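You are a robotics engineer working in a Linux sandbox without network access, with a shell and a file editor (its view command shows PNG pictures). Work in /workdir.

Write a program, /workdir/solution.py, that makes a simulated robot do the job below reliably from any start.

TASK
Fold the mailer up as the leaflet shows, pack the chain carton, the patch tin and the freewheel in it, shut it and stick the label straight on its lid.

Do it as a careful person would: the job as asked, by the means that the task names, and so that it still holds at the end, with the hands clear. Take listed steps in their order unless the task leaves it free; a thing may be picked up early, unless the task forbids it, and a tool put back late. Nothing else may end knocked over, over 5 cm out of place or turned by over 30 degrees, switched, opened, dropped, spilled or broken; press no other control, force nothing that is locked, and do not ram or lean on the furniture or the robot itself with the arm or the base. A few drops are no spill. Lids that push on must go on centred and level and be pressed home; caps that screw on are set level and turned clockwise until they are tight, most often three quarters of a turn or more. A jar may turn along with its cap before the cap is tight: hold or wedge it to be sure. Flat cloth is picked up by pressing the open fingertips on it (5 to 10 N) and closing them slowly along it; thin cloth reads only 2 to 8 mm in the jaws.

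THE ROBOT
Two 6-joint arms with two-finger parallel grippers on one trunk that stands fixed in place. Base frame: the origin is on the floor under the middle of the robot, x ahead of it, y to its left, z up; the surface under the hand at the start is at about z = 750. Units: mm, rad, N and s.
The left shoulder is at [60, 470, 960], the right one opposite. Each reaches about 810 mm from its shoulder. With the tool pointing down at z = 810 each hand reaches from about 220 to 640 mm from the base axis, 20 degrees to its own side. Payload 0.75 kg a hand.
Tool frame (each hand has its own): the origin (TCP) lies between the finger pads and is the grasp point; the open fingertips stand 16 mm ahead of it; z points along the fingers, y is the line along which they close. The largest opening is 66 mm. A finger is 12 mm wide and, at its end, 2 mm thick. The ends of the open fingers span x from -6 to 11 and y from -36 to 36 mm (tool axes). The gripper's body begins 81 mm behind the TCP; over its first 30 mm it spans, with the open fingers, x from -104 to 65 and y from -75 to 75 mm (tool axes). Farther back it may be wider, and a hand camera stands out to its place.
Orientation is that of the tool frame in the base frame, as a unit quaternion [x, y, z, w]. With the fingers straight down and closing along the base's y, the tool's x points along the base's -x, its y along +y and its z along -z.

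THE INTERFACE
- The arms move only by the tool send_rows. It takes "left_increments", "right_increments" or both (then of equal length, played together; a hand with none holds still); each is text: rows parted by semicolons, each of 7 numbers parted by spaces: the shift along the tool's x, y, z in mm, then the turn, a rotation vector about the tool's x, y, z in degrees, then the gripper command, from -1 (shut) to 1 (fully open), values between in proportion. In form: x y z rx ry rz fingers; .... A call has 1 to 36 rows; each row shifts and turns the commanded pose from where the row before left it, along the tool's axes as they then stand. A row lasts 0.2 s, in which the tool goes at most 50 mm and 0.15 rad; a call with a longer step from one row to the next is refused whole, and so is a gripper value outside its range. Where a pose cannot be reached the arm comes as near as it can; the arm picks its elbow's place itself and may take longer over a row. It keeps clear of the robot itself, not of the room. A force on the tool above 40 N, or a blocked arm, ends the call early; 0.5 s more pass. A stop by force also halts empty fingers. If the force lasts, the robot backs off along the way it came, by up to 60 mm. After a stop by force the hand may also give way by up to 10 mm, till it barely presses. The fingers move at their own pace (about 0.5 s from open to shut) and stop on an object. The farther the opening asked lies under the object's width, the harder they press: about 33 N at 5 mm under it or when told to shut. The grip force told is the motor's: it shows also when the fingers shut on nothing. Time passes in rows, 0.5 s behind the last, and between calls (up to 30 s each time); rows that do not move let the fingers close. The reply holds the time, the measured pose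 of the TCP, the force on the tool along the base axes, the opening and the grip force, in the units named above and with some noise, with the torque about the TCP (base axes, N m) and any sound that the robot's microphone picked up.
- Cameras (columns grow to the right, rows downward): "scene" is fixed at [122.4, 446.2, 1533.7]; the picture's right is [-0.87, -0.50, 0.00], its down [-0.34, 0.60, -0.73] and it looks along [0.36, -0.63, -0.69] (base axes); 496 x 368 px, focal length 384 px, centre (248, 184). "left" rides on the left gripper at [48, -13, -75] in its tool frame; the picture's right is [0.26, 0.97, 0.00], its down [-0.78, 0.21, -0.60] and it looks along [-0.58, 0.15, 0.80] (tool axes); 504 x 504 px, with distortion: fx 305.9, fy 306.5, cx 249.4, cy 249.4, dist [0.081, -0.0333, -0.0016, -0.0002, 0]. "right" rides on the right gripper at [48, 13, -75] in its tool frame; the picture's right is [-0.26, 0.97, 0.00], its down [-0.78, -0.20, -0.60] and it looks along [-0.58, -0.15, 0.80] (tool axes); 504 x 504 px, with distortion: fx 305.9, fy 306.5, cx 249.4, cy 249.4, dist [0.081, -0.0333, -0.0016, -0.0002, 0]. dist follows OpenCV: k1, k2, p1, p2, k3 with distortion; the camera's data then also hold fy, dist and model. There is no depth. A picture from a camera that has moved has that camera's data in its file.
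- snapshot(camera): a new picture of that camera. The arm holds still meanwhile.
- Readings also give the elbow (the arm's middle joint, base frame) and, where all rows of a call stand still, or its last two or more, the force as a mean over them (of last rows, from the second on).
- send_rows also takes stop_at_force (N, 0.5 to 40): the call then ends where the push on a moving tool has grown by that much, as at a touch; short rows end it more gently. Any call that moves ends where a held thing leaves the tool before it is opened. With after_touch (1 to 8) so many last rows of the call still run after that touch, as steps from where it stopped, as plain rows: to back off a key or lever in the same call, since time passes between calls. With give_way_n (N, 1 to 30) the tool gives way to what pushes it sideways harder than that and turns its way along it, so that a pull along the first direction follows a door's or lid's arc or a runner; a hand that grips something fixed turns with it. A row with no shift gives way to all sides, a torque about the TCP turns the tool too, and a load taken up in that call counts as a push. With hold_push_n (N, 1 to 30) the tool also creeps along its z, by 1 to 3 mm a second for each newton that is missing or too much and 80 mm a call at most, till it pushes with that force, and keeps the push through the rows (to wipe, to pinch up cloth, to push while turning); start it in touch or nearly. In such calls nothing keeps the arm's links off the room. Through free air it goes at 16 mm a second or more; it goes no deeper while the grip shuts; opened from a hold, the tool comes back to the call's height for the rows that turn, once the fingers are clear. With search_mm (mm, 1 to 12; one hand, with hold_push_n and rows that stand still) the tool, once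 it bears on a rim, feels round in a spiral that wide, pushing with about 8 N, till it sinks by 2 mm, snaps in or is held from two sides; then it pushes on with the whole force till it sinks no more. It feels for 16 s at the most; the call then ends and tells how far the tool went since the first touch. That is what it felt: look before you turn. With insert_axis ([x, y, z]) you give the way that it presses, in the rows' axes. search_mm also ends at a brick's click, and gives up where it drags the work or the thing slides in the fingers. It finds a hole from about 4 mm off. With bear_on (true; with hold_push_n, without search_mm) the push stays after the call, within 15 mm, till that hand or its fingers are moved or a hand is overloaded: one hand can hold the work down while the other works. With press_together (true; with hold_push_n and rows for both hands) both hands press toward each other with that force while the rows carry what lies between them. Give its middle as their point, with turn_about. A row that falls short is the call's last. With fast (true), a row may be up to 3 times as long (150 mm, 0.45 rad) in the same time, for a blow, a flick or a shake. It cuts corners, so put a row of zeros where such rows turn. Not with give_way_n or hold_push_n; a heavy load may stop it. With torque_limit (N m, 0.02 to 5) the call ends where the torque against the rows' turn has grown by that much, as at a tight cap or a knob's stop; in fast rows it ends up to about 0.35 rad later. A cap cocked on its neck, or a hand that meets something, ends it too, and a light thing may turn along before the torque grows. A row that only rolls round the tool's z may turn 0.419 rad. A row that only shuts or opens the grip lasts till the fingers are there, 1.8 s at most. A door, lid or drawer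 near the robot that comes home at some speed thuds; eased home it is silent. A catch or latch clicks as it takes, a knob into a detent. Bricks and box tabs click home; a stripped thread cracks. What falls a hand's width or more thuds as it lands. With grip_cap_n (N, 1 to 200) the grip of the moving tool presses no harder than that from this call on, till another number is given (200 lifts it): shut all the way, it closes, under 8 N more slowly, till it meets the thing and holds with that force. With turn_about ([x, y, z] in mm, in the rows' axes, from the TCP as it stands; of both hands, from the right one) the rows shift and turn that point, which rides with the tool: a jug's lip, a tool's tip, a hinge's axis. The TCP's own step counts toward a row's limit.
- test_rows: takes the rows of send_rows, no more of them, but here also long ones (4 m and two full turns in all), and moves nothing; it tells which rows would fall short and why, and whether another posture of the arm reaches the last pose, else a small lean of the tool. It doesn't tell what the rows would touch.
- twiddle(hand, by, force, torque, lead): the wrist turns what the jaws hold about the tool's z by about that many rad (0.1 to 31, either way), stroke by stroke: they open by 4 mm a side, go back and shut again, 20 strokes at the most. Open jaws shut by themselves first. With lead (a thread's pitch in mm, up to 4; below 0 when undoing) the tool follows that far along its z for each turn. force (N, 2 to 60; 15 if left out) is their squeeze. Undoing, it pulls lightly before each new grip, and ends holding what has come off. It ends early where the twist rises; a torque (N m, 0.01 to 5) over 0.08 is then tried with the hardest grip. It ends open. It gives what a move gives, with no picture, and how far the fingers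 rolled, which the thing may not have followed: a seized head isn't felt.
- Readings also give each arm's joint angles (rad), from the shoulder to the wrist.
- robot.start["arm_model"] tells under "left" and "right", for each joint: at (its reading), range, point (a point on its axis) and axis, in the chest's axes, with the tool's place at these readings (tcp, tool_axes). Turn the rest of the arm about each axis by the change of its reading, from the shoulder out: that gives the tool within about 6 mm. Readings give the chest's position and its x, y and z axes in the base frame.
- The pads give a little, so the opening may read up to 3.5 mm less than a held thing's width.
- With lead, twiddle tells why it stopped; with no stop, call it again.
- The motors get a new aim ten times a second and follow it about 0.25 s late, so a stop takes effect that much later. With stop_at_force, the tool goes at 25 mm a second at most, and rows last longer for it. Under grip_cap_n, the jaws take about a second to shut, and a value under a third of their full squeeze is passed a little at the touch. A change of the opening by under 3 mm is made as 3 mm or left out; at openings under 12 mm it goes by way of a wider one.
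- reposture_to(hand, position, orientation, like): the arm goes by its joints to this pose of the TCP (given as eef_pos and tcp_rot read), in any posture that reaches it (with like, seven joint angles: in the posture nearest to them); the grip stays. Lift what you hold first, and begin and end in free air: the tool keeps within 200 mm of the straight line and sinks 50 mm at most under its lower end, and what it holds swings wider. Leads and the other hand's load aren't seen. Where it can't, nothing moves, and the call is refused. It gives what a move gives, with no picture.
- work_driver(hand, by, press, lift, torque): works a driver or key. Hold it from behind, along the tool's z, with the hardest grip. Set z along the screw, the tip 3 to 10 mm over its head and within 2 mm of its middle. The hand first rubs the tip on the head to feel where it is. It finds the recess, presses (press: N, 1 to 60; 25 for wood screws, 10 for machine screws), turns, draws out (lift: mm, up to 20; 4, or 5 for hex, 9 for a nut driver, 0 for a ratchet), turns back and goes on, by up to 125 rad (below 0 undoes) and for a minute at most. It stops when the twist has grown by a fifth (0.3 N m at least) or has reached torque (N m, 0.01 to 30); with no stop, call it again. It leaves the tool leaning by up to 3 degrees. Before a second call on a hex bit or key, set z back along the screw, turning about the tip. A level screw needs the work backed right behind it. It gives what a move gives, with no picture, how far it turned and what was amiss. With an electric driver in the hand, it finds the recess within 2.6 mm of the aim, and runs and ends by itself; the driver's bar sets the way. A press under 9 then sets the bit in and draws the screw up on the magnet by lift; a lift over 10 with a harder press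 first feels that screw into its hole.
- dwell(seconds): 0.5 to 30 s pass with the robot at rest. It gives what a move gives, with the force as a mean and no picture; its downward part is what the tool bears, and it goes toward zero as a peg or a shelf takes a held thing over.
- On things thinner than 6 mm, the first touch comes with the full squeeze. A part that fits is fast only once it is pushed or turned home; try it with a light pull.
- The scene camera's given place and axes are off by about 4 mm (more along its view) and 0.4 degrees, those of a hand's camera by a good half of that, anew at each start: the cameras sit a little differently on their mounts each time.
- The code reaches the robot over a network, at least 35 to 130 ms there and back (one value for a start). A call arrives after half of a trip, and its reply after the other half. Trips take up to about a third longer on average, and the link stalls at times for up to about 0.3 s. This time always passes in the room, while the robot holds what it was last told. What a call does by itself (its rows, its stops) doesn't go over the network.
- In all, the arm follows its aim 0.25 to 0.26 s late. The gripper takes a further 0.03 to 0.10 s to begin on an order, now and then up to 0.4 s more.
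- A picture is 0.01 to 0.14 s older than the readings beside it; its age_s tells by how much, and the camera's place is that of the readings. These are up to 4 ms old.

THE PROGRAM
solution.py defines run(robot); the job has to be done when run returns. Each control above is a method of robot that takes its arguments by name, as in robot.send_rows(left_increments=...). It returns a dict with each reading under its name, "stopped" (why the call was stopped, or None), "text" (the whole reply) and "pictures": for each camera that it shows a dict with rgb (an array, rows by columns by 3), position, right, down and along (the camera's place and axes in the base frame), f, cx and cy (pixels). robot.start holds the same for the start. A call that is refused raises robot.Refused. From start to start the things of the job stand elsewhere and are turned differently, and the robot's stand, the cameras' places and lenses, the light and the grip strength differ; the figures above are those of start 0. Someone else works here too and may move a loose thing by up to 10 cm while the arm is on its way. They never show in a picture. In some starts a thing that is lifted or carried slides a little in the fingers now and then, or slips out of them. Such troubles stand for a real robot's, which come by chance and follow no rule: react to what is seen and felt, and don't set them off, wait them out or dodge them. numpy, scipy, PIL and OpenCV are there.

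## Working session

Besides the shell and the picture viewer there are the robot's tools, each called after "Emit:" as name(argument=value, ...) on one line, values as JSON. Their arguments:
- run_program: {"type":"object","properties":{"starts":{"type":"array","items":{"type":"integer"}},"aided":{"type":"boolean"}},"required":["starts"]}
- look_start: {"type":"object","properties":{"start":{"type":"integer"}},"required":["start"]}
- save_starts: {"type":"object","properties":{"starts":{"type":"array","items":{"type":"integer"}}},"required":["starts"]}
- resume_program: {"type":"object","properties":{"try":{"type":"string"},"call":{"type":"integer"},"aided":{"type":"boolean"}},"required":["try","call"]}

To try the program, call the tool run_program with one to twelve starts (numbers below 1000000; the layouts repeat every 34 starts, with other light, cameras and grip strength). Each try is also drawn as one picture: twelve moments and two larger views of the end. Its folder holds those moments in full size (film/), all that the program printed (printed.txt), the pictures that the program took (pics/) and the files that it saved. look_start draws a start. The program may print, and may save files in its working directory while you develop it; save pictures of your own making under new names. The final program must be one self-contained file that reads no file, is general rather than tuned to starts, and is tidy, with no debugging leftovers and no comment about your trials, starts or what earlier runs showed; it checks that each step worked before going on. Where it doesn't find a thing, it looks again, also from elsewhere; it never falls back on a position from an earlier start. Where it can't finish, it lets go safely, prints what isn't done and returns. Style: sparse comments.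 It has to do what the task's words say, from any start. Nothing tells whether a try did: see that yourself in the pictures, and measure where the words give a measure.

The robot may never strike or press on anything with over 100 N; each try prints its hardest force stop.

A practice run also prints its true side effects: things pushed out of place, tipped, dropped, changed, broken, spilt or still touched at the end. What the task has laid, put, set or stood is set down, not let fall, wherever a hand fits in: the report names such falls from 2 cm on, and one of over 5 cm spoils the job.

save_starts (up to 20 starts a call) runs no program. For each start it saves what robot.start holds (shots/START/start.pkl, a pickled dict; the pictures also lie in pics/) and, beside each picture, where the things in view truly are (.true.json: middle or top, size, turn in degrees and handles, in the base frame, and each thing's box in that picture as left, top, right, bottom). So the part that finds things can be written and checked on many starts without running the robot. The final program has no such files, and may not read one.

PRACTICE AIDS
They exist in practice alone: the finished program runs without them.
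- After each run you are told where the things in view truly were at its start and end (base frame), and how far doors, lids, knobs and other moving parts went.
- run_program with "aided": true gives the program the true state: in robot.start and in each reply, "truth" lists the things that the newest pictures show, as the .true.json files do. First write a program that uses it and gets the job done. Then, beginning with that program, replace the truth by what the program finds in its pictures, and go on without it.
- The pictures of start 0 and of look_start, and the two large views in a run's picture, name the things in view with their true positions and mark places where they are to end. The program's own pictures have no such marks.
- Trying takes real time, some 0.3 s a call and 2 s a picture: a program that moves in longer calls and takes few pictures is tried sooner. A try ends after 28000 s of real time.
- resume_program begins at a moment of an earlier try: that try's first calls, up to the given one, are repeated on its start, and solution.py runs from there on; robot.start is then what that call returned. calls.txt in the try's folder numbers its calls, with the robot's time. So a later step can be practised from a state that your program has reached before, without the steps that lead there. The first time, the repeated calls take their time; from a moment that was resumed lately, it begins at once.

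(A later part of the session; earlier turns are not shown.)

```bash
cd /workdir; cat src/b_flat.py; cat dev/dbg.py; cat dev/mk.py; cat dev/dry.py; cat dev/geo.py; cat dev/e28.py; cat dev/calls.py; cat dev/last.sh
```

```text
# The flat blank in its own frame: x to the right, y towards the lid, in mm.
CARD = 2.6
HALF_OUTLINE = [
    (0, 287.3), (58, 287.3), (63, 286), (70.5, 281.5), (76.5, 273), (77.5, 255), (77.5, 230.5), (82.5, 230), (82.5, 223),
    (136.3, 204.3), (136.3, 169.5), (126, 154), (115, 139), (104, 129), (93, 123.5), (82.5, 121.5), (82.5, 120),
    (90.3, 120), (90.3, 118), (118.5, 116), (142.5, 102), (142.5, 63), (139.5, 60), (139.5, 58), (156.3, 58), (156.3, 54),
    (163, 53.5), (224.3, 50.5), (224.3, -50.5), (163, -53.5), (156.3, -54), (156.3, -58), (139.5, -58), (139.5, -60),
    (142.5, -63), (142.5, -102), (118.5, -116), (90.3, -118), (90.3, -119.3), (10.5, -119.3), (7.4, -111.9), (0, -108.8)]
OUTLINE = np.array(HALF_OUTLINE + [(-u, v) for u, v in HALF_OUTLINE[-2:0:-1]], float)
RIM, CUT, CREASE = 0, 1, 2


def flat_marks():
    lines = [(a, b, RIM) for a, b in zip(OUTLINE, np.roll(OUTLINE, -1, 0))]
    for s in (-1, 1):
        for t in (-1, 1):
            lines += [((87 * s, 19 * t), (87 * s, 40.5 * t), CUT), ((95 * s, 59 * t), (137 * s, 59 * t), CUT),
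                      ((90 * s, 64 * t), (90 * s, 114 * t), CREASE)]
        lines.append(((81.8 * s, 128), (81.8 * s, 220), CREASE))
    lines += [((-75, v), (75, v), CREASE) for v in (-56.5, 56.5, 119.4, 229.1)]
    marks = []
    for a, b, kind in lines:
        a, d = np.array(a, float), np.subtract(b, a)
        length = np.linalg.norm(d)
        n, d = int(length / 7), d / length
        marks += [(*(a + d * (2 + (i + .5) / n * (length - 4))), -d[1], d[0], kind) for i in range(n)]
    marks = np.array(marks)
    return marks[:, :2], marks[:, 2:4], marks[:, 4].astype(int)


MARKS, MARK_NORMALS, MARK_KINDS = flat_marks()


class Place:
    """A frame that lies on the table."""

    def __init__(self, x, y, yaw):
        self.xyt = vec(x, y, yaw)
        self.origin, self.R = vec(x, y, TABLE), expm(EZ * yaw)

    def __call__(self, p):
        return self.origin + np.asarray(p, float) @ self.R.T

    def flat(self, uv, z=CARD):
        return self.origin + uv @ self.R[:, :2].T + EZ * z

    def local(self, p):
        return (p - self.origin) @ self.R


def card_contrast(pic):
    """Log brightness in which card stands out from wood, and where either is in view."""
    rgb = pic['rgb'].astype(np.float32) + 8
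    soft = cv2.GaussianBlur(rgb, (0, 0), 1.5)
    brown = ((np.log(soft[..., 0] / soft[..., 2]) > .24) & (soft[..., 0] > 60)).astype(np.uint8)
    brown = cv2.morphologyEx(brown, cv2.MORPH_CLOSE, np.ones((9, 9), np.uint8))
    brown = cv2.erode(brown, np.ones((5, 5), np.uint8), borderValue=0)
    return np.log(rgb[..., 2] * .7 + rgb[..., 1] * .3), brown.astype(np.float32)


def search_blank(pic, pose, guess, reach, turn, count=1):
    """The likeliest places of the flat blank round a guess, by its outline."""
    grey, usable = card_contrast(pic)
    res, k = 3.0, int(reach / 3)
    axis = np.arange(-110 - k, 111 + k) * res
    px = project(pic, guess.flat(np.stack(np.meshgrid(axis, axis), -1)), pose)
    seen = cv2.erode((sample(usable, px) > .99).astype(np.uint8), np.ones((3, 3), np.uint8))
    gy, gx = np.gradient(sample(cv2.GaussianBlur(grey, (0, 0), 1.0), px))
    weight = seen / (np.hypot(gx, gy) + .05)
    gx, gy = (cv2.GaussianBlur(g * weight, (0, 0), 1.5) for g in (gx, gy))
    found = []
    for a in np.radians(np.arange(-turn, turn + .1, 2)):
        R = expm(EZ * a)[:2, :2]
        cells = np.round(MARKS[MARK_KINDS == RIM] @ R.T / res).astype(int) + 110
        score = np.zeros((2 * k + 1, 2 * k + 1), np.float32)
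        for (i, j), n in zip(cells, MARK_NORMALS[MARK_KINDS == RIM] @ R.T):
            score -= gx[j:j + 2 * k + 1, i:i + 2 * k + 1] * n[0] + gy[j:j + 2 * k + 1, i:i + 2 * k + 1] * n[1]
        j, i = np.unravel_index(score.argmax(), score.shape)
        found.append((score[j, i], Place(*guess.flat(vec(i - k, j - k) * res)[:2], guess.xyt[2] + a)))
    return [place for _, place in sorted(found, key=lambda f: -f[0])[:count]]


def fit_camera(pic, pose, place, radii=(14, 10, 6, 4, 3, 2.5)):
    """The camera pose that puts the blank's lines on those in the picture, its weight, and the share that fits."""
    grey, usable = card_contrast(pic)
    grey = cv2.GaussianBlur(grey, (0, 0), .7)
    along = MARK_NORMALS[:, ::-1] * [1, -1]
    origin, rows = pose[0], np.arange(len(MARKS))
    for radius in radii:
        s = np.linspace(-1, 1, 41) * (radius + 3)
        ds = s[1] - s[0]
        uv = (MARKS[:, None, None] + s[:, None, None] * MARK_NORMALS[:, None, None]
              + np.linspace(-2.5, 2.5, 5)[:, None] * along[:, None, None])
        px = project(pic, place.flat(uv), pose)
        profile, seen = sample(grey, px).mean(2), sample(usable, px).min(2) > .9
        step = -gaussian_filter1d(profile, .8 / ds, order=1, mode='nearest') / ds
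        line = gaussian_filter1d(profile, 1.5 / ds, order=2, mode='nearest', truncate=6) / ds ** 2 * 2
        r = np.where((MARK_KINDS == RIM)[:, None], step, line) * (np.abs(s) <= radius) * seen
        k = np.clip(r.argmax(1), 1, len(s) - 2)
        a, b, c = r[rows, k - 1], r[rows, k], r[rows, k + 1]
        seen = seen[:, 14:27].all(1)
        good = (a > 0) & (c > 0) & (b > np.where(MARK_KINDS == CREASE, .008, .025)) & seen
        good &= (MARK_KINDS != CREASE) | (radius < 7)
        if good.sum() < 20:
            return pose, np.zeros((6, 6)), 0, 0.0
        offset = s[k] + ds * .5 * (a - c) / np.minimum(a - 2 * b + c, -1e-9)
        X = place.flat(MARKS[good])
        hit = project(pic, place.flat((MARKS + offset[:, None] * MARK_NORMALS)[good]), pose)
        t = project(pic, place.flat((MARKS + along)[good]), pose) - project(pic, X, pose)
        normal = t[:, ::-1] * [1, -1] / np.maximum(np.linalg.norm(t, axis=1), 1e-9)[:, None]
        fit = least_squares(
            lambda x: np.r_[((project(pic, X, nudge(pose, x)) - hit) * normal).sum(1), (pose[0] + x[:3] - origin) / 60],
            np.zeros(6), x_scale=[1, 1, 1, .003, .003, .003], loss='cauchy', f_scale=radius / 5, max_nfev=15)
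        pose = nudge(pose, fit.x)
    fitting = int((np.abs(fit.fun[:-3]) < .8).sum())
    return pose, fit.jac.T @ fit.jac, fitting, fitting / seen.sum()


import pickle, base64, copy, re
CHECK=True
np.set_printoptions(suppress=True, precision=1, linewidth=220)
RESUME=None
DRY=False
class Log:
    def __init__(s, robot):
        s.r=robot; s.start=robot.start; s.Refused=robot.Refused; s.T={}; s.n=0; s.states={}; s.b=None; s.V={}; s.log=[]
        if RESUME: s.n=RESUME['n']; s.start=RESUME['start']; s.T=RESUME['T']
        s.see(robot.start); s.log.append((s.n,'start',{},robot.start))
    def see(s,r):
        for t in r.get('truth',[]): s.T[t['name']]=t
        s.fresh={t['name'] for t in r.get('truth',[])}
    def __getattr__(s, n):
        def f(**k):
            if n=='send_rows' and CHECK:
                t=s.r.test_rows(**{a:v for a,v in k.items() if a.endswith('increments')})['text']; s.n+=1
                if 'every row' not in t: print('!!',s.n+1,re.sub(r'(row \d+), [\d, ]*',r'\1.. ',t)[:170])
            r=getattr(s.r,n)(**k); s.n+=1; s.log.append((s.n,n,k,r)); s.see(r); s.keep(); return r
        return f
    def keep(s):
        if s.b: s.states[s.n]=copy.deepcopy(dict(arms={h:vars(a) for h,a in s.b.arms.items()},V=s.V,T=s.T,mem={k:(v.xyt if isinstance(v,Place) else v) for k,v in vars(s.b).items() if k not in ('robot','reply','arms','views')}))
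    def save(s):
        st=dict(s.start); st['pictures']={c:{k:v for k,v in p.items() if k!='rgb'} for c,p in st['pictures'].items()}
        pickle.dump(s.log,open('log.pkl','wb')); pickle.dump((st,s.states),open('states.pkl','wb'))
    def place(s):
        m=s.T['mailer']; return Place(m['centre'][0],m['centre'][1],np.radians(m['yaw']))
    def angles(s):
        ab=lambda n:''.join(w[0] for w in n.split()[1:]).upper()
        m=s.T['mailer']
        return '[%d %d %d y%d t%d] '%(*m['centre'],m['yaw'],m['tilt'])+' '.join('%s%d'%(ab(n),round(t['now'])) for n,t in sorted(s.T.items()) if 'now' in t and abs(t['now'])>1.5 and n in s.fresh)
def say(b,place,tag='',hands=HANDS):
    o='%d %s'%(b.robot.n,tag)
    for h in hands:
        a=b.arms[h]; o+=' %s %s e%s F%s w%.0f'%(h[0],place.local(a.pose[0]),(a.pose[0]-a.aim[0])@place.R,np.round(a.force@place.R).astype(int),a.width)
    print(o,b.robot.angles() if 'mailer' in b.robot.T else '',' '.join(l for l in b.reply['text'].split('\n') if 'sound' in l or 'heard' in l))
def guarded(f):
    def run(robot):
        raw=robot.start; robot=Log(robot); b=robot.b=Dev(robot)
        if RESUME:
            for h,a in b.arms.items(): vars(a).update({k:v for k,v in RESUME['arms'][h].items() if k!='eye'})
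            robot.V=RESUME['V']; vars(b).update(RESUME.get('mem',{})); b.box=b.box is not None and Place(*b.box) or None
            if 'left_eef_pos' in raw: b.update(raw)
        try: f(b,robot,robot.V)
        except Failed as e: print('FAILED',e)
        finally: robot.save()
    return run
PARK=(.35,0.,1.7,0,1.45,.35)
VIEWS=[(0.55,0.63,1.69,1.15,1.1,-0.43),(1.42,0.43,1.68,-0.86,1.61,-0.43),(1.43,0.33,1.72,-0.66,0.69,2.82),(0.81,0.79,0.95,0.11,1.36,2.78),(0.15,0.33,2.05,1.28,0.89,2.06)]
HOME=Place(355,0,-np.pi/2)
def quickcal(b,place):
    shots=[]
    for h in HANDS:
        arm=b.arms[h]; arm.opening=66
        for q in VIEWS:
            b.swing(**{h:[q]})
            m=measure_blank(b.look(h),place,75,12)
            if m: shots.append(m[0])
            else: print('no fit')
        b.swing(**{h:[PARK]})
    pl,res=calibrate(shots,place)
    print('cal',len(shots),pl.xyt[:2],np.degrees(pl.xyt[2]),'true',place.xyt[:2],np.degrees(place.xyt[2]),np.abs(res).max(1))
    b.robot.V['pl']=pl.xyt; b.robot.keep(); print('calibrated at call',b.robot.n)
    return pl
def lean(h,p,tilt,roll=0):
    out=unit((p-vec(60,-470*SIDE[h],0))*[1,1,0]); z=np.sin(np.radians(tilt))*out-np.cos(np.radians(tilt))*EZ
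    return frame(z,np.cross(EZ,out))@rot(EZ,roll*SIDE[h])
def truedrag(b,HOME=HOME):
    robot=b.robot
    b.swing(left=[PARK],right=[PARK])
    for i in range(3):
        pl=robot.place(); d=np.degrees(HOME.xyt[2]-pl.xyt[2])
        if abs(d)<2.5 and np.linalg.norm(pl.origin-HOME.origin)<8: break
        at={'left':vec(-135,20,4),'right':vec(125,20,4)}
        b.go(**{h:[(pl(at[h])+50*EZ,lean(h,pl(at[h]),20),0,0*EZ)] for h in HANDS})
        b.move(**{h:[(pl(at[h]),),(None,None,None,-7*EZ)] for h in HANDS},speed=10); say(b,pl,'press')
        b.move(**{h:[(HOME(at[h]),lean(h,HOME(at[h]),20))] for h in HANDS},speed=10,turn=3,rest=1); say(b,HOME,'drag')
        b.go(**{h:[(None,None,None,0*EZ),(HOME(at[h])+40*EZ,)] for h in HANDS},speed=20)
    b.swing(left=[PARK],right=[PARK])

def arc(h0,axis,r0,a):
    return h0+rot(axis,a)@r0
def wait(b,pl,s=3):
    b.update(b.robot.dwell(seconds=s)); say(b,pl,'wait',[])
def here(b):
    t=b.robot.place().xyt; return Place(*(t+b.robot.V.get('d',0)))
def ang(robot,n): return robot.T['mailer '+n]['now']
def sd(x): return np.sin(np.radians(x))
def cd(x): return np.cos(np.radians(x))
def pry(b,h,edge,inw,r,cap=4,top=42):
    pl=here(b); e=pl(edge); n=pl.R@vec(*inw); R=frame(.15*n-EZ,n*SIDE[h]); off=29*R[:,1]*SIDE[h]-4*n
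    b.go(**{h:[(None,None,58),(e+off+45*EZ,R),(e+off+10*EZ,)]})
    b.move(**{h:[(e+off-1*EZ,),(None,None,None,-4*EZ)]},speed=4)
    b.move(**{h:[(None,None,0,-2*EZ+3*n)]},rest=5,options=dict(grip_cap_n=cap))
    way=[(e+off,None,None,1.5*cap*n)]+[(e+off+r*sd(a)*EZ+r*(1-cd(a))*n,) for a in np.linspace(7,top,6)]
    try: b.move(**{h:way},speed=2.5)
    except Failed as x: print(x)
    say(b,pl,'pried',[h])
    b.move(**{h:[(None,None,66,0*EZ),(e+off-8*n+50*EZ,)]},speed=10,options=dict(grip_cap_n=200)); say(b,pl,'off',[])

def tool(pl,du,dv,roll): return pl.R@expm(np.radians(vec(-dv,du,0)))@rot(EZ,roll)@frame(-EZ,-EX)
def hold(b,h,p,R,w=0,f=17,height=40):
    b.hop(height,**{h:(p+12*EZ,R,w)}); b.move(**{h:[(p,),(None,None,None,-f*EZ)]},speed=8)

NAMES={n:('mailer '+{'front':'front wall','back':'back wall','lid':'lid','flap':'tuck flap'}.get(n,n.replace('outer','outer wall').replace('inner','inner wall').replace('top','wall top').replace('wing','lid wing'))) for n in PANELS if n!='base'}
class Dev(Folder):
    def note(s,tag,hands=None):
        s.robot.keep()
        if not DRY: say(s,s.box,tag,[h for h in HANDS if h==s.last] if hands is None else hands)
    def do(s,side,*a,**k):
        s.last=HAND[side]; Folder.do(s,side,*a,**k)
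    def sense(s,tag=''):
        if DRY:
            s.box=s.box or here(s); return
        s.look('scene'); s.box=here(s)
        for n,t in NAMES.items():
            if t in s.robot.fresh: s.folds[n]=s.robot.T[t]['now']
        s.note('== '+tag,[])
import sys,glob,pickle,base64,py_compile,zlib
# mk.py exp.py [run call]
s=''.join(open(f).read() for f in sorted(glob.glob('/workdir/src/*.py')))+open('/workdir/dev/dbg.py').read()
if len(sys.argv)>2:
    run=glob.glob('/workdir/runs/%03d_*'%int(sys.argv[2]))[0]; n=int(sys.argv[3])
    st,states=pickle.load(open(run+'/states.pkl','rb'))
    R=dict(states[n],n=n,start=st)
    s=s.replace('RESUME=None','import zlib\nRESUME=pickle.loads(zlib.decompress(base64.b64decode(%r)))'%base64.b64encode(zlib.compress(pickle.dumps(R))))
    print(run.split('/')[-1],n)
s+=open(sys.argv[1]).read()
open('/workdir/solution.py','w').write(s); py_compile.compile('/workdir/solution.py',doraise=True)
# kinematic dry run of solution.py: reach, slab, table and hand-hand clearance
import sys,io,contextlib,traceback
g={}; exec(open('/workdir/dev/geo.py').read(),g)
s={'__name__':'sol'}; exec(compile(open('/workdir/solution.py').read(),'/workdir/solution.py','exec'),s); np=s['np']
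seen={}
def play(self,paths,options=None):
    where=[f.lineno for f in traceback.extract_stack() if f.filename.endswith('solution.py') and f.name not in ('move','go','swing','hop','do','reach')][-1]
    stack=[f.name for f in traceback.extract_stack()]; where=(where,[f.lineno for f in traceback.extract_stack() if f.name=='run'][-1])
    for i in range(max(map(len,paths.values()))):
        for h,p in paths.items():
            a=self.arms[h]; q,a.opening,a.push=p[min(i,len(p)-1)]; a.goal=a.q=q.copy(); a.width=a.opening
        o=g['clear'](getattr(self,'box',None) or g['Place'](2000,0,0),self.folds,**{h:(*a.pose,a.opening) for h,a in self.arms.items()})
        for k,d in o.items():
            if (k[1]=='table' or k[1] in g['PANELS']) and ((k[0][2]=='f' and (k[1]=='table' or 'reach' not in stack or k[0][0] not in [h[0] for h in paths] or i<9)) or d>(1 if k[0][2]=='f' else 6)): continue
            if ':' in k[1] and d>12: continue
            seen.setdefault(where,{})[k]=min(d,seen.get(where,{}).get(k,99))
    return None
s['Bot'].play=play; s['DRY']=True; s['Log'].save=lambda self:None
S=g['start'](int(sys.argv[1]) if len(sys.argv)>1 else 19)
class Fake:
    start=dict(S); Refused=Exception
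    def __getattr__(self,n): return lambda **k: dict(S)
if s['RESUME']: Fake.start={'pictures':{}}; s['RESUME']['start']['pictures']=S['pictures']
s['Bot'].update=lambda self,r:None
buf=io.StringIO()
with contextlib.redirect_stdout(buf): s['run'](Fake())
for l in buf.getvalue().split('\n'):
    if 'FAILED' in l or 'DRY' in l: print(l)
L=open('/workdir/solution.py').read().split('\n')
for w,o in seen.items(): print('DRY',L[w[1]-1].strip()[:28],'|',L[w[0]-1].strip()[:34],'->',g['fmt'](dict(sorted(o.items(),key=lambda x:x[1])[:3])))
# offline clearance checker and schematic renderer
exec(open('/workdir/dev/lib.py').read())
import mujoco, itertools
from scipy.spatial import ConvexHull
def box(x,y,z): return np.array(list(itertools.product(x,y,z)),float)
def finger(s):
    P=[]
    for d,x0,x1,y0,y1 in ((0,0,9.5,0,2),(16,-6,15,1,7.5),(60,-23,30,5,25),(66,-25,32,6,26),(90,-20,25,8,28)):
        P+=[(x-4.7,s*y,-d) for x in (x0,x1) for y in (y0,y1)]
    return np.array(P,float)
G={'f+':finger(1),'f-':finger(-1),'rail':box((-25,21),(-76,76),(-90,-117)),'cam':box((42,64),(-16,28),(-88,-112)),
   'd405':box((-120,-70),(-23,23),(-110,-157)),'mount':box((-80,30),(-25,25),(-125,-160)),'body':box((-32,28),(-38,38),(-117,-215)),'wrist':box((-30,25),(-32,32),(-215,-290))}
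def hull(P): return P[ConvexHull(P).vertices]
PV={n:hull(np.array([(u,v,z) for u,v in p[3] for z in (0,CARD)])) for n,p in PANELS.items()}
FIX={'slab':box((-200,178),(-700,700),(600,838)),'table':box((100,900),(-700,400),(700,750))}
MESH={**{h[0]+':'+n:(P*[1,-1 if h=='left' and n=='cam' else 1,1]) for h in HANDS for n,P in G.items()},**PV,**FIX}
names=list(MESH)
xml='<mujoco><asset>'+''.join('<mesh name="m%d" vertex="%s"/>'%(i,' '.join('%.5f'%x for x in (MESH[n]/1000).ravel())) for i,n in enumerate(names))+'</asset><worldbody>'+''.join('<body mocap="true"><geom type="mesh" mesh="m%d"/></body>'%i for i in range(len(names)))+'</worldbody></mujoco>'
M=mujoco.MjModel.from_xml_string(xml); Dd=mujoco.MjData(M)
def poses(place,folds,**hands):
    T={n:(np.zeros(3),np.eye(3)) for n in FIX}
    fr=panel_frames(place,folds); T.update({n:fr[n] for n in PANELS})
    for h,(p,R,w) in hands.items():
        for n in G: T[h[0]+':'+n]=(p+R[:,1]*w/2*{'f+':1,'f-':-1}.get(n,0),R)
    return T
EQ={n:ConvexHull(P).equations for n,P in MESH.items()}
def sat(a,c,T):
    f=lambda a,c:((((MESH[c]@T[c][1].T+T[c][0]-T[a][0])@T[a][1])@EQ[a][:,:3].T).min(0)+EQ[a][:,3]).max()
    return max(f(a,c),f(c,a))
def clear(place,folds,lim=12,**hands):
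    T=poses(place,folds,**hands)
    for n,(t,R) in T.items():
        i=names.index(n); Dd.mocap_pos[i]=t/1000; Dd.mocap_quat[i]=Rot.from_matrix(R).as_quat()[[3,0,1,2]]
    mujoco.mj_kinematics(M,Dd); out={}
    for a in T:
        if ':' not in a: continue
        for c in T:
            if ':' in c and c[0]<=a[0]: continue
            d=mujoco.mj_geomDistance(M,Dd,names.index(a),names.index(c),.05,None)*1000
            if abs(d)<1e-3: d=sat(a,c,T)
            if d<(3 if c=='slab' else lim+10*(':' in c)): out[a,c]=d
    return out
def fmt(o): return ' '.join('%s|%s %.0f'%(a,c,d) for (a,c),d in sorted(o.items(),key=lambda x:x[1]))
def draw(place,folds,az=0,el=30,size=420,span=520,centre=(0,20,70),**hands):
    T=poses(place,folds,**hands); a,e=np.radians(az),np.radians(el)
    al=place.R@vec(-np.sin(a)*np.cos(e),np.cos(a)*np.cos(e),-np.sin(e)); ri=place.R@vec(np.cos(a),np.sin(a),0); C=np.column_stack([ri,np.cross(al,ri),al])
    img=np.full((size,size,3),255,np.uint8); Z=np.full((size,size),1e9); yy,xx=np.mgrid[:size,:size]; ID=np.zeros((size,size),int); k=0
    for n,(t,R) in T.items():
        if n in FIX: continue
        P=((MESH[n]@R.T+t-place(centre))@C)*size/span+[size/2,size/2,0]; H=ConvexHull(P); k+=1
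        col=vec(110,170,210) if n in PANELS else vec(220,140,120) if n[0]=='l' else vec(120,190,120)
        for s,q in zip(H.simplices,H.equations):
            if q[2]>-1e-4: continue
            m=np.zeros((size,size),np.uint8); cv2.fillConvexPoly(m,np.round(P[s,:2]*16).astype(np.int32),1,8,4)
            z=np.clip(-(q[0]*xx+q[1]*yy+q[3])/q[2],P[s,2].min(),P[s,2].max()); m=(m>0)&(z<Z); Z[m]=z[m]; ID[m]=k; img[m]=col*(.65+.35*abs(q[:3]@unit((.3,.5,.8))))
    img[(ID!=np.roll(ID,1,0))|(ID!=np.roll(ID,1,1))]=0
    return img
def lean(h,p,tilt,roll=0):
    out=unit((p-vec(60,-470*SIDE[h],0))*[1,1,0]); z=np.sin(np.radians(tilt))*out-np.cos(np.radians(tilt))*EZ
    return frame(z,np.cross(EZ,out))@rot(EZ,roll*SIDE[h])
S0=start(19); ARMS={h:Arm(h,S0) for h in HANDS}
def reach(h,p,R):
    a=ARMS[h]; best=None
    for r in (0,2,-2):
        q,m=a.ik(p,R,vec(1,.4,1.3,0,1.2,r))
        q[5]=(q[5]+np.pi)%(2*np.pi)-np.pi
        mar=np.minimum(q-a.limits[:,0],a.limits[:,1]-q).min()
        if m<1: return q,mar
    return q,-9
def bad(o,lim=8):
    return fmt({k:d for k,d in o.items() if not (k[0][2]=='f' and ':' not in k[1] and -4<d) and (d<lim+6*(':' in k[1]))})
sd=lambda x:np.sin(np.radians(x)); cd=lambda x:np.cos(np.radians(x))
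def tool(pl,du,dv,roll):
    """wrist leaning du towards +u and dv towards +v; roll 0: closing along u, D405 to the back; roll turns anticlockwise seen from above"""
    return pl.R@expm(np.radians(vec(-dv,du,0)))@rot(EZ,roll)@frame(-EZ,-EX)
def margins(states,pl,touch=()):
    out={}; q={}
    for F,hands in states:
        for h,(p,R,w) in hands.items():
            a=ARMS[h]
            if h in q: q[h],m=a.ik(p,R,q[h]); m=-9 if m>1 else 0
            else: q[h],m=reach(h,p,R); m=-9 if m==-9 else 0
            Q=q[h]; lim=np.minimum(Q-a.limits[:,0],a.limits[:,1]-Q); lim[4]=min(lim[4],abs(Q[4])-.2); lim[2]=min(lim[2],Q[2]-.25)
            far=np.linalg.norm(p-220*R[:,2]-a.points[1])
            k=h[0]+':q%d'%lim.argmin(); out[k]=min(out.get(k,99),(lim.min()-.05)*60 if m==0 else -30-max(0,far-560))
        for (a,c),d in clear(pl,F,25,**hands).items():
            if a[2]=='f' and (c=='table' or any(t in c for t in touch) or c=='base'): continue
            d=d+12 if c=='slab' else d-8 if ':' in c else d
            out[a+'|'+c]=min(out.get(a+'|'+c,99),d)
    return out
def optimise(f,x0,span,places=((345,0),(385,-30)),touch=(),n=150,pref=.03,seed=0):
    rng=np.random.default_rng(seed); x0=np.array(x0,float); span=np.array(span,float)
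    def cost(x,show=False):
        o={}
        for xy in places:
            pl=Place(*xy,-np.pi/2)
            for k,d in margins(f(pl,*x),pl,touch).items(): o[k]=min(o.get(k,99),d)
        if show: print(np.round(x).astype(int),' '.join('%s %.0f'%kv for kv in sorted(o.items(),key=lambda kv:kv[1])[:5]))
        return sum(max(0,14-d)**2 for d in o.values())**.5+pref*100*np.sum(((x-x0)/np.maximum(span,1e-9))**2)/len(x)
    best=(cost(x0),x0)
    for i in range(n):
        s=1 if i<n/3 else .35 if i<2*n/3 else .12
        x=np.clip((x0 if i<n/6 else best[1])+s*span*rng.uniform(-1,1,len(x0))*(rng.random(len(x0))<.6),x0-span,x0+span); c=cost(x)
        if c<best[0]: best=c,x
    cost(best[1],True); return best[1]
@guarded
def run(b,robot,V):
    b.sense()
    b.hold(-1,30,85,60); b.fold_back_ear(1); b.stand_by(1,100); b.sense('RB')
    b.hold(-1,30,-82); b.stand_ear(1,FRONT,-20)
    b.hold(-1,30,-25); b.sense()
    b.raise_wall(1,FRONT,(-20,25,25,0)); b.sense('up')
    b.unfold_front_ear(1); b.stand_by(1,120); b.sense('unfolded')
    b.hold(-1,35,25); b.overfold_front(1,156,15); b.stand_by(1,120); b.sense('front')
    b.hold(-1,55,35); b.fold_front_ear(1); b.stand_by(1,120); b.sense('RF')
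    b.hold(-1,10,26); b.lift_side(1,85); b.sense('side')
# calls.py run a b : readings of calls a..b in the blank's frame
import sys,glob,pickle
exec(open('/workdir/dev/lib.py').read())
run=glob.glob('/workdir/runs/%03d_*'%int(sys.argv[1]))[0]; L=pickle.load(open(run+'/log.pkl','rb')); np.set_printoptions(suppress=True,precision=1,linewidth=200)
for n,name,k,r in L:
    if int(sys.argv[2])<=n<=int(sys.argv[3]) and 'left_eef_pos' in r:
        m=[t for t in r.get('truth',[]) if t['name']=='mailer']; pl=Place(*m[0]['centre'][:2],np.radians(m[0]['yaw'])) if m else pl
        o='%d %s %s'%(n,name,[int(x) for x in (*pl.xyt[:2],np.degrees(pl.xyt[2]))])
        for h in HANDS:
            if h+'_increments' in k:
                R=Rot.from_quat(r[h+'_tcp_rot']).as_matrix()
                o+=' %s%d %s F%s w%.0f'%(h[0],k[h+'_increments'].count(';')+1,pl.local(r[h+'_eef_pos']+R@TIP),np.array(r[h+'_force'])@pl.R,r[h+'_gripper_width'])
        print(o,r.get('stopped') and r['stopped'][:30] or '')
#!/bin/sh
# last.sh n cols scale : montage of the last n pictures of the newest run
cd /workdir; r=$(ls -dt runs/*/ | head -1); python3 dev/mont.py tmp/m.png ${2:-3} ${3:-1} $(ls $r/pics/*.png | tail -$1)
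```

View /workdir/start0/pics/000_scene.png

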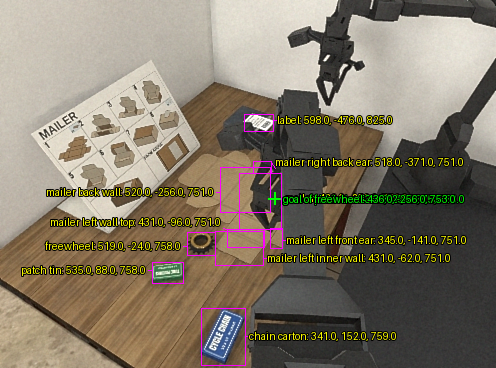

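```bash
cd /workdir; grep -l "pry\|cap" dev/e*.py | tr '\n' ' '; for i in 13 14 15 16 17 18 19 20 21; do echo "## $i"; head -c 900 dev/e$i.py | head -12; done | cut -c1-220
```

```text
dev/e15.py dev/e16.py dev/e17.py dev/e18.py dev/e19.py dev/e20.py dev/e25.py dev/e27.py ## 13
def ang(robot,n): return robot.T['mailer '+n]['now']
def lift(b,robot,edge,inw,r,R,off,w,N,name,steps=(1,2,3,5,8,14,22,32)):
    pl=here(b); D=lambda *d: pl.R@vec(*d); e=pl(edge); n=D(*inw)
    b.go(right=[(e-9*n+off+45*EZ,R,w)]); b.go(right=[(e-9*n+off+10*EZ,)])
    b.move(right=[(e-7*n+off,),(None,None,None,-3*EZ)],speed=3)
    b.move(right=[(e+off,None,None,(N+1.5)*n-3*EZ)],speed=3)
    b.move(right=[(None,None,None,N*n)],speed=3); say(b,pl,'light',['right'])
    o=''
    for z in steps:
        d=r-np.sqrt(r*r-z*z)
        b.move(right=[(e+off+z*EZ+d*n,None,None,N*n*(1-z/r))],speed=1.5)
        a=b.arms['right']; m=a.pose[0]-e-off
## 14
def ang(robot,n): return robot.T['mailer '+n]['now']
def lift(b,robot,edge,inw,r,R,off,w,N,name,steps=(3,6,6,9,13,18,24,32)):
    pl=here(b); D=lambda *d: pl.R@vec(*d); e=pl(edge); n=D(*inw)
    b.go(right=[(None,None,w),(e-9*n+off+45*EZ,R,w)]); b.go(right=[(e-9*n+off+10*EZ,)])
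    b.move(right=[(e-7*n+off,),(None,None,None,-3*EZ)],speed=3)
    b.move(right=[(e+off,None,None,(N+2)*n-3*EZ)],speed=3)
    b.move(right=[(None,None,None,N*n)],speed=3); say(b,pl,name,['right'])
    o=''; last=0
    for z in steps:
        d=r-np.sqrt(r*r-z*z)
        if z==last: b.update(robot.dwell(seconds=5))
        else: b.move(right=[(e+off+z*EZ+d*n,None,None,N*n*(1-.5*z/r))],speed=2)
## 15
def ang(robot,n): return robot.T['mailer '+n]['now']
def lift(b,robot,edge,inw,r,R,N,name,steps=(0,1,2,4,7,10,14,18,23,28,34,40)):
    pl=here(b); D=lambda *d: pl.R@vec(*d); e=pl(edge); n=D(*inw); s=np.sign(R[:,1]@n); off=s*33*R[:,1]-4*n
    b.go(right=[(None,None,66),(e+off+45*EZ,R,66)]); b.go(right=[(e+off+10*EZ,)])
    b.move(right=[(e+off-1*EZ,),(None,None,None,-4*EZ)],speed=3)
    a=b.arms['right']
    def show():
        p,Q=a.pose; m=p-s*Q[:,1]*a.width/2-e
        return ' z%.1f d%.1f h%.1f w%.0f|'%(m[2],m@n,r*np.sin(np.radians(ang(robot,name))),a.width)
    o=name+show()
    b.move(right=[(None,None,0,-2*EZ)],rest=5,options=dict(grip_cap_n=N)); o+=show()
    try:
## 16
def ang(robot,n): return robot.T['mailer '+n]['now']
def lift(b,robot,edge,inw,r,R,N,name,steps=(0,2,4)+tuple(np.arange(5,40,1.5))):
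    pl=here(b); D=lambda *d: pl.R@vec(*d); e=pl(edge); n=D(*inw); s=np.sign(R[:,1]@n); off=s*33*R[:,1]-4*n
    b.go(right=[(None,None,66),(e+off+45*EZ,R,66)]); b.go(right=[(e+off+10*EZ,)])
    b.move(right=[(e+off-1*EZ,),(None,None,None,-4*EZ)],speed=3)
    a=b.arms['right']
    def show():
        p,Q=a.pose; m=p-s*Q[:,1]*a.width/2-e
        h=r*np.sin(np.radians(ang(robot,name))); return ' %.1f %.1f %.1f w%.0f F%.0f,%.0f|'%(h,m[2]-h,m@n-r+np.sqrt(r*r-h*h),a.width,-a.force@n,-a.force[2])
    o=name+show()
    b.move(right=[(None,None,0,-2*EZ)],rest=5,options=dict(grip_cap_n=N)); o+=show()
    try:
## 17
def stroke(pl,t,a,u=80,r=46,dz=0):
    D=lambda *d: pl.R@vec(*d)
    f=np.clip((a-25)/60,0,1)*(t<0); tilt=56-11*f; yaw=25*f
    z=vec(-sd(tilt)*cd(yaw),-t*sd(tilt)*sd(yaw),-cd(tilt))
    R=frame(D(*z),EZ); back=3+4.7*sd(a)
    return pl((u,t*(56.5+r*cd(a)+back*sd(a)),dz+max(1.7,1.3+r*sd(a)-back*cd(a))))+33*R[:,1],R,66
@guarded
def run(b,robot,V):
    pl=here(b)
    W=lambda *p: pl(p); D=lambda *d: pl.R@vec(*d)
    p=W(-40,0,5)
    b.go(left=[(p+40*EZ,frame(D(.75,0.1,-1),D(1,.6,0)),0)])
## 18
@guarded
def run(b,robot,V):
    pl=here(b)
    W=lambda *p: pl(p); D=lambda *d: pl.R@vec(*d)
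    p=W(-40,0,5)
    b.go(left=[(p+40*EZ,frame(D(.75,0.1,-1),D(1,.6,0)),0)])
    b.move(left=[(p+2*EZ,),(None,None,None,-18*EZ)],speed=8)
    for i in range(3):
        pry(b,'right',(142.5,82,0),(-1,0,0),52)
        if ang(robot,'right back ear')>14: break
    pl=here(b); n='right back ear'
    R=frame(D(-.45,0,-1),D(-1,0,0))
## 19
@guarded
def run(b,robot,V):
    pl=here(b)
    W=lambda *p: pl(p); D=lambda *d: pl.R@vec(*d)
    '''    b.go(left=[(p+40*EZ,frame(D(.75,0.1,-1),D(1,.6,0)),0)])
    b.move(left=[(p+2*EZ,),(None,None,None,-18*EZ)],speed=8)
    for i in range(3):
        pry(b,'right',(142.5,82,0),(-1,0,0),52)
        if ang(robot,'right back ear')>14: break
    '''
    pl=here(b); n='right back ear'
    R=frame(D(-.45,0,-1),D(-1,0,0))
## 20
@guarded
def run(b,robot,V):
    pl=here(b)
    W=lambda *p: pl(p); D=lambda *d: pl.R@vec(*d)
    p=W(-40,-25,5)
    b.go(left=[(p+40*EZ,frame(D(.75,0.1,-1),D(1,.6,0)),0)])
    b.move(left=[(p+2*EZ,),(None,None,None,-18*EZ)],speed=8)
    for i in range(3):
        pry(b,'right',(142.5,-82,0),(-1,0,0),52)
        if DRY or ang(robot,'right front ear')>14: break
    pl=here(b)
    def T(tilt,fw): return rot(D(1,0,0),fw)@frame(D(-sd(tilt),0,-cd(tilt)),D(-1,0,0))
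## 21
@guarded
def run(b,robot,V):
    pl=here(b)
    W=lambda *p: pl(p); D=lambda *d: pl.R@vec(*d)
    def T(tilt,fw): return rot(D(1,0,0),fw)@frame(D(-sd(tilt),0,-cd(tilt)),D(-1,0,0))
    def P(a,r=30,l=27): return W(90,-56.5-r*cd(a)+l*sd(a),1.3+r*sd(a)+l*cd(a))
    R=T(0,45)
    b.go(left=[(None,None,None,0*EZ),(W(-60,-25,50),),(W(-160,-25,100),)])
    b.move(right=[(None,None,12),(P(0)+12*R[:,2],R),(None,None,0)],rest=4); say(b,pl,'pinch',['right'])
    for a0 in (0,15,30,45,60):
        way=[]
        for a in np.linspace(a0+5,a0+15,3):
```

```bash
cd /workdir; tail -14 dev/e16.py | cut -c1-200; ls runs | tr '\n' ' '; for r in 026 027 028 029; do echo "## $r"; cat runs/${r}_*/printed.txt | cut -c1-420 | head -12; done
```

```text
    pl=here(b)
    W=lambda *p: pl(p); D=lambda *d: pl.R@vec(*d)
    p=W(-42,0,5)
    b.go(left=[(p+40*EZ,frame(D(.75,0,-1),D(0,1,0)),0)])
    b.move(left=[(p+2*EZ,),(None,None,None,-18*EZ)],speed=8); say(b,pl,'hold',['left'])
    R=frame(D(-.16,0,-1),D(-1,0,0))
    lift(b,robot,(142.5,82,0),(-1,0,0),52,R,3,'right back ear')
    lift(b,robot,(142.5,-82,0),(-1,0,0),52,R,1,'right front ear')
    return
    R=frame(D(-.25,0.16,-1),D(0,1,0))
    b.go(right=[(W(150,0,100),)])
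    q,_=b.arms['right'].ik(W(60,-90,90),R,vec(1,.5,1.8,0,.5,2.5)); b.swing(right=[q])
    lift(b,robot,(40,-119.3,1.2),(0,1,0),63,R,3,'front wall')
    wait(b,pl,10)
003_start0 004_start0 005_start0 006_start0 007_start24 008_start24 009_start19 010_start19 011_start24 012_start24 013_start30 014_start3 014_start30 015_start30 016_start19 017_start19 018_start19 019_start19 020_start19 021_start19 022_start19 023_start19 024_start19 025_start19 026_start19 027_start19 028_start19 029_start19 030_start19 031_start19 032_start19 033_start19 034_start19 035_start19 036_start19 037_start19 038_start19 039_start19 040_start19 041_start19 042_start19 043_start19 044_start19 ## 026
63 hold l [-40.7   0.2   5.4] e[ 1.3  0.2 -1.6] F[ 4  4 17] w0 [379 -30 751 y-91 t0]  
73 right front ear r [144.6 -84.    1. ] e[ 0.1 -2.   1. ] F[13 -6  5] w0 [379 -30 751 y-91 t0]  
 z1.0 d0.1 h0.2 N4 F7| z4.5 d0.4 h3.6 N5 F6| z6.1 d1.2 h4.8 N6 F0| z8.2 d1.3 h6.6 N6 F7| z16.2 d6.3 h-0.0 N0 F6|
84 off from -0 [379 -30 751 y-91 t0]  
94 right back ear r [108.2  83.5   7.3] e[-1.7  1.5  2.1] F[12 -4  6] w66 [379 -30 751 y-91 t0]  
 z2.6 d2.1 h0.9 N8 F5| z3.9 d2.5 h2.2 N6 F6| z6.2 d3.3 h4.4 N5 F5| z8.2 d3.4 h6.4 N3 F5| z12.1 d3.7 h10.2 N5 F5| z18.1 d5.2 h15.8 N3 F5| z25.2 d14.8 h2.1 N0 F5| z33.8 d19.5 h2.1 N-1 F5|
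111 off from 2 [380 -29 751 y-90 t0] RBE2 
125 front wall r [ 40.7 -85.7   5.6] e[-0.8  0.8  0.7] F[  8 -10   3] w66 [380 -29 751 y-90 t0]  
 z1.2 d1.1 h0.0 N4 F5| z6.6 d6.8 h0.0 N-1 F5| z8.5 d8.3 h0.0 N-1 F4|
132 off from 0 [381 -29 751 y-90 t0]  
133 wait [381 -29 751 y-90 t0]  
## 027
63 hold l [-40.9  -0.4   5.5] e[ 1.1 -0.4 -1.5] F[ 4  4 14] w0 [379 -30 751 y-91 t0]  
right back ear z1.9 d-3.5 h0.1 w66| z1.9 d-3.2 h0.1 w60| z2.8 d0.9 h0.2 w50| z3.0 d1.7 h0.5 w45| z3.6 d2.4 h1.1 w42| z3.8 d2.5 h1.3 w42| z5.8 d2.7 h3.2 w42| z8.9 d3.1 h6.3 w42| z16.3 d13.5 h-0.0 w31| z23.8 d32.1 h0.0 w0|
89 off from 0 [380 -30 751 y-90 t0]  
right front ear z0.9 d-4.2 h0.0 w66| z0.9 d-3.9 h0.0 w63| z0.9 d-3.5 h0.0 w61| z1.5 d0.8 h0.5 w52| z1.6 d1.2 h0.5 w50| z2.0 d1.1 h1.0 w46| z3.1 d1.7 h2.0 w45| z5.9 d2.0 h4.7 w45| z8.8 d2.4 h7.6 w45| z12.8 d3.1 h11.7 w45| z19.5 d5.1 h18.3 w45| z30.6 d25.6 h4.7 w29| z39.7 d43.9 h4.8 w0|
121 off from 5 [380 -29 751 y-90 t0] RFE5 
front wall z0.6 d-4.3 h0.0 w66| z0.7 d-2.5 h0.0 w54| z1.3 d0.9 h0.0 w46| z1.7 d3.3 h0.0 w37| z1.8 d3.4 h0.0 w37| z2.0 d4.9 h0.1 w34| z9.1 d20.9 h0.0 w12|
145 off from 0 [383 -28 751 y-88 t0] RFE5 
146 wait [383 -28 751 y-88 t0] RFE5 
## 028
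63 hold l [-40.8  -0.3   5.5] e[ 1.2 -0.3 -1.5] F[ 5  2 14] w0 [379 -30 751 y-91 t0]  
right back ear 0.1 1.9 -3.8 w65 F2,-10| 0.1 1.9 -0.6 w49 F4,-10| 0.2 2.2 1.5 w43 F4,0| 0.4 1.9 1.9 w40 F-1,5| 1.5 1.9 2.4 w36 F5,6| 2.1 1.9 2.4 w36 F4,5| 5.3 1.9 2.7 w36 F-0,5| 6.2 2.1 2.9 w36 F4,6| 8.0 2.3 3.8 w36 F2,5| 9.4 2.2 4.1 w36 F-1,5| 11.2 2.3 4.0 w36 F2,5| 11.7 2.2 4.5 w36 F4,6| 13.5 2.2 4.3 w33 F5,6| 15.0 2.6 4.7 w33 F3,6| 15.7 2.2 4.8 w33 F5,5| 19.1 2.2 4.9 w33 F3,5| 20.8 2.3 5.0 w33 F5,4| 22.0 2.3 5.1 w3
111 off from 8 [381 -28 751 y-89 t0] RBE8 
right front ear 0.0 0.9 -5.4 w66 F2,-20| 0.0 1.0 -5.1 w64 F8,-13| 0.0 1.0 -3.6 w61 F3,0| 0.3 1.4 0.3 w50 F0,5| 1.5 1.5 0.6 w48 F0,6| 1.6 1.5 0.6 w47 F2,6| 2.7 1.5 0.6 w47 F6,6| 3.4 1.3 1.2 w46 F5,5| 2.8 3.6 2.7 w41 F7,6| 0.8 11.6 12.7 w32 F-1,6|
139 off from 1 [381 -27 751 y-90 t0]  
## 029
FAILED the left hand cannot reach [384.  12. 795.] [0.8 0.6 1.7 1.  0.5 3.1]
```

```bash
cd /workdir; cat dev/e25.py dev/e27.py | cut -c1-220; for r in 038 039 042 043; do echo "## $r"; cat runs/${r}_*/printed.txt | cut -c1-200 | head -14; done
```

```text
@guarded
def run(b,robot,V):
    pl=here(b)
    W=lambda *p: pl(p); D=lambda *d: pl.R@vec(*d)
    def F(u,z,du,dv,w,v=-88):
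        R=tool(pl,du,dv,180-du); return (W(u,v,z)-R[:,1]*w/2,R,w)
    b.move(left=[(None,None,None,0*EZ),(W(-40,-25,15),),(W(-40,-10,15),),(W(-40,-10,5),),(None,None,None,-17*EZ)],speed=10)
    b.hop(70,right=F(155,5,22,8,60))
    b.move(right=[F(130,5,22,8,60),F(115,14,15,0,50),F(100,26,8,-8,35),F(96,34,0,-14,16,-82)],speed=6); say(b,pl,'up',['right'])
    def P(a,e=90,r=24,l=41): return W(90+l*cd(e),-56.5-r*cd(a)+l*sd(e)*sd(a),1.3+r*sd(a)+l*sd(e)*cd(a))
    R=tool(pl,0,-14,180)
    b.move(right=[(P(0)+5*R[:,2],R,0)],rest=5,options=dict(grip_cap_n=25)); say(b,pl,'pinch',['right'])
    for a0 in (0,30,60):
        way=[]
        for a in np.linspace(a0+10,a0+30,3):
            R=tool(pl,0,min(a-14,0),180); way.append((P(a)+5*R[:,2],R,0,min(a/5,8)*D(0,.25,-1)))
        b.move(right=way,speed=5); say(b,pl,'lift %d'%a,['right'])
    b.look('scene')
    pl=here(b)
    for e0 in (90,45,0):
        way=[]
        for e in np.linspace(e0-15,e0-45,3):
            R=tool(pl,0,0,e+90); way.append((P(90,e)+5*R[:,2],R,0,8*max(sd(e),0)*-EZ))
        b.move(right=way,speed=8,options=dict(grip_cap_n=200)); say(b,pl,'roll %d'%e,['right'])
    wait(b,pl,2)
    b.move(right=[(None,None,50)],rest=2); b.go(right=[(W(130,-90,120),)]); say(b,pl,'off',[]); wait(b,pl,3)
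@guarded
def run(b,robot,V):
    pl=here(b)
    W=lambda *p: pl(p); D=lambda *d: pl.R@vec(*d)
    hold(b,'left',W(-5,-10,5),tool(pl,-41,10,139))
    for cap,sp in ((7,2.5),(10,2.5),(10,8),(14,4)):
        pl=here(b); e=W(32,-119.3,0); n=D(0,1,0); R=tool(pl,0,-8,-90); off=29*R[:,1]*np.sign(R[:,1]@n)-4*n; r=63
        b.hop(45,right=(e+off+10*EZ,R,58))
        b.move(right=[(e+off-1*EZ,),(None,None,None,-4*EZ)],speed=4)
        b.move(right=[(None,None,0,-2*EZ+.7*cap*n)],left=[(None,None,None,-16*EZ-.5*cap*n)],rest=5,options=dict(grip_cap_n=cap)); say(b,pl,'closed',['right'])
        way=[(e+off,None,None,cap*n)]+[(e+off+r*sd(a)*EZ+r*(1-cd(a))*n,) for a in np.linspace(7,35,5)]
        b.move(right=way,speed=sp); say(b,pl,'pried %d'%cap,['right'])
        b.move(right=[(None,None,66,0*EZ),(e+off-8*n+50*EZ,)],left=[(None,None,None,-17*EZ)],speed=10,options=dict(grip_cap_n=200)); say(b,pl,'off',[])
        if not DRY and ang(robot,'front wall')>8: break
## 038
133 sweep 60 r [ -9.5 -80.   49.7] e[-1.5  5.9  5.4] F[ 3 -2  1] w0 [386 -7 751 y-81 t0] FW38 RFE48 
135 sweep 90 r [ -7.5 -52.6  58.2] e[0.5 7.9 4.9] F[ 5 -7  2] w0 [386 -7 751 y-81 t0] FW38 RFE48 
137 sweep 105 r [ -5.6 -39.9  56.2] e[2.4 7.  3.7] F[ 5 -8  2] w0 [386 -7 751 y-81 t0] FW38 RFE48 
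139 sweep 120 r [ -4.3 -26.2  49.9] e[3.7 7.8 1.6] F[ 6 -8  2] w0 [386 -7 751 y-81 t0] FW38 RFE48 
142 sweep 135 r [ -3.8 -16.2  39.5] e[ 4.1  6.4 -1.4] F[ 6 -9  2] w0 [386 -7 751 y-81 t0] FW38 RFE48 
144 sweep 150 r [ -3.3 -10.2  27.7] e[ 4.7  3.3 -3.1] F[ 5 -9  2] w0 [386 -7 751 y-81 t0] FW38 RFE48 
145 wait [386 -7 751 y-81 t0] FW38 RFE48 
148 back r [ -7.5 -72.   53.7] e[0.5 2.6 0.3] F[-6  9 -5] w0 [386 -7 751 y-81 t0] FW38 RFE48 
150 off [386 -7 751 y-81 t0] FW38 RFE48 
## 039
154 sweep 45 r [ -13.4 -113.    32.9] e[-5.4 -3.9  7.1] F[  7 -11   5] w0 [390 -6 751 y-81 t0] FW51 RFE48 
156 sweep 60 r [-12.1 -93.4  45. ] e[-4.1  2.6  9.1] F[ 2 -6  0] w0 [390 -6 751 y-81 t0] FW70 RFE48 
158 sweep 75 r [-11.5 -75.2  49.9] e[-3.5  3.1  7.8] F[  3 -10   6] w0 [390 -6 751 y-81 t0] FW86 RFE48 
160 sweep 90 r [-11.9 -65.   51.4] e[-3.9 -5.5  4.1] F[ 10 -21   7] w0 [391 -6 753 y-81 t1] FW96 RFE48 ROW-3 
162 sweep 105 r [-13.8 -55.6  54.4] e[-5.8 -8.1  7.9] F[ 13 -26  15] w0 [394 -5 755 y-81 t2] FW101 LBE2 LLW2 LOW2 RFE47 ROW-10 
FAILED stopped: stopped in row 5 (right hand): the force on the tool passed its limit at 40 N (the readings are from after the stop); the commanded pose is now the measured one
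## 042
69 closed r [ 32.8 -96.6   2.8] e[ 0.8 -2.  -0.2] F[ 4 -9  7] w44 [379 -30 751 y-91 t0]  
71 pried 7 r [ 35.5 -71.4  42.1] e[ 3.5 11.8  1.9] F[ 0  1 -6] w0 [383 -30 751 y-90 t0]  
73 off [383 -30 751 y-90 t0]  
79 closed r [ 32.6 -98.6   2.6] e[ 0.6 -4.  -0.4] F[  3 -14  14] w39 [383 -29 751 y-89 t0]  
81 pried 10 r [ 37.1 -65.9  41.8] e[ 5.1 17.3  1.7] F[ 0  0 -6] w0 [396 -26 751 y-85 t0]  
83 off [396 -26 751 y-85 t0]  
89 closed r [ 34.3 -98.    2.8] e[ 2.3 -3.4 -0.2] F[  5 -13  16] w42 [396 -26 751 y-85 t0]  
91 pried 10 r [ 35.  -67.3  43.8] e[ 3.  15.9  3.6] F[ 0  0 -5] w12 [403 -23 751 y-83 t0]  
93 off [403 -23 751 y-83 t0]  
99 closed r [ 32.3 -98.5   1.6] e[ 0.3 -3.9 -1.4] F[ -1 -15  13] w21 [411 -20 751 y-80 t0]  
101 pried 14 r [ 39.5 -59.5  45.5] e[ 7.4 23.7  5.3] F[ 0  0 -6] w0 [420 -17 752 y-78 t0]  
103 off [420 -17 752 y-78 t0]  
## 043
60 ==  [379 -31 751 y-91 t0]  
75 pressed r [33.7 81.5  7.9] e[ 0.3 -0.5 -3.9] F[-1  1  7] w44 [380 -30 752 y-91 t0] RBE12 
78 == RB [380 -30 752 y-91 t0] RBE12 
90 pry r [110.9 -82.7  38.7] e[-1.  -0.7  1.3] F[ 0  6 -1] w53 [379 -30 752 y-90 t0] RBE12 RFE33 
93 == RF [379 -30 752 y-90 t0] RFE11 
FAILED stopped: stopped in row 7 (left hand): the force on the tool passed its limit at 40 N (the readings are from after the stop); the commanded pose is now the measured one
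```

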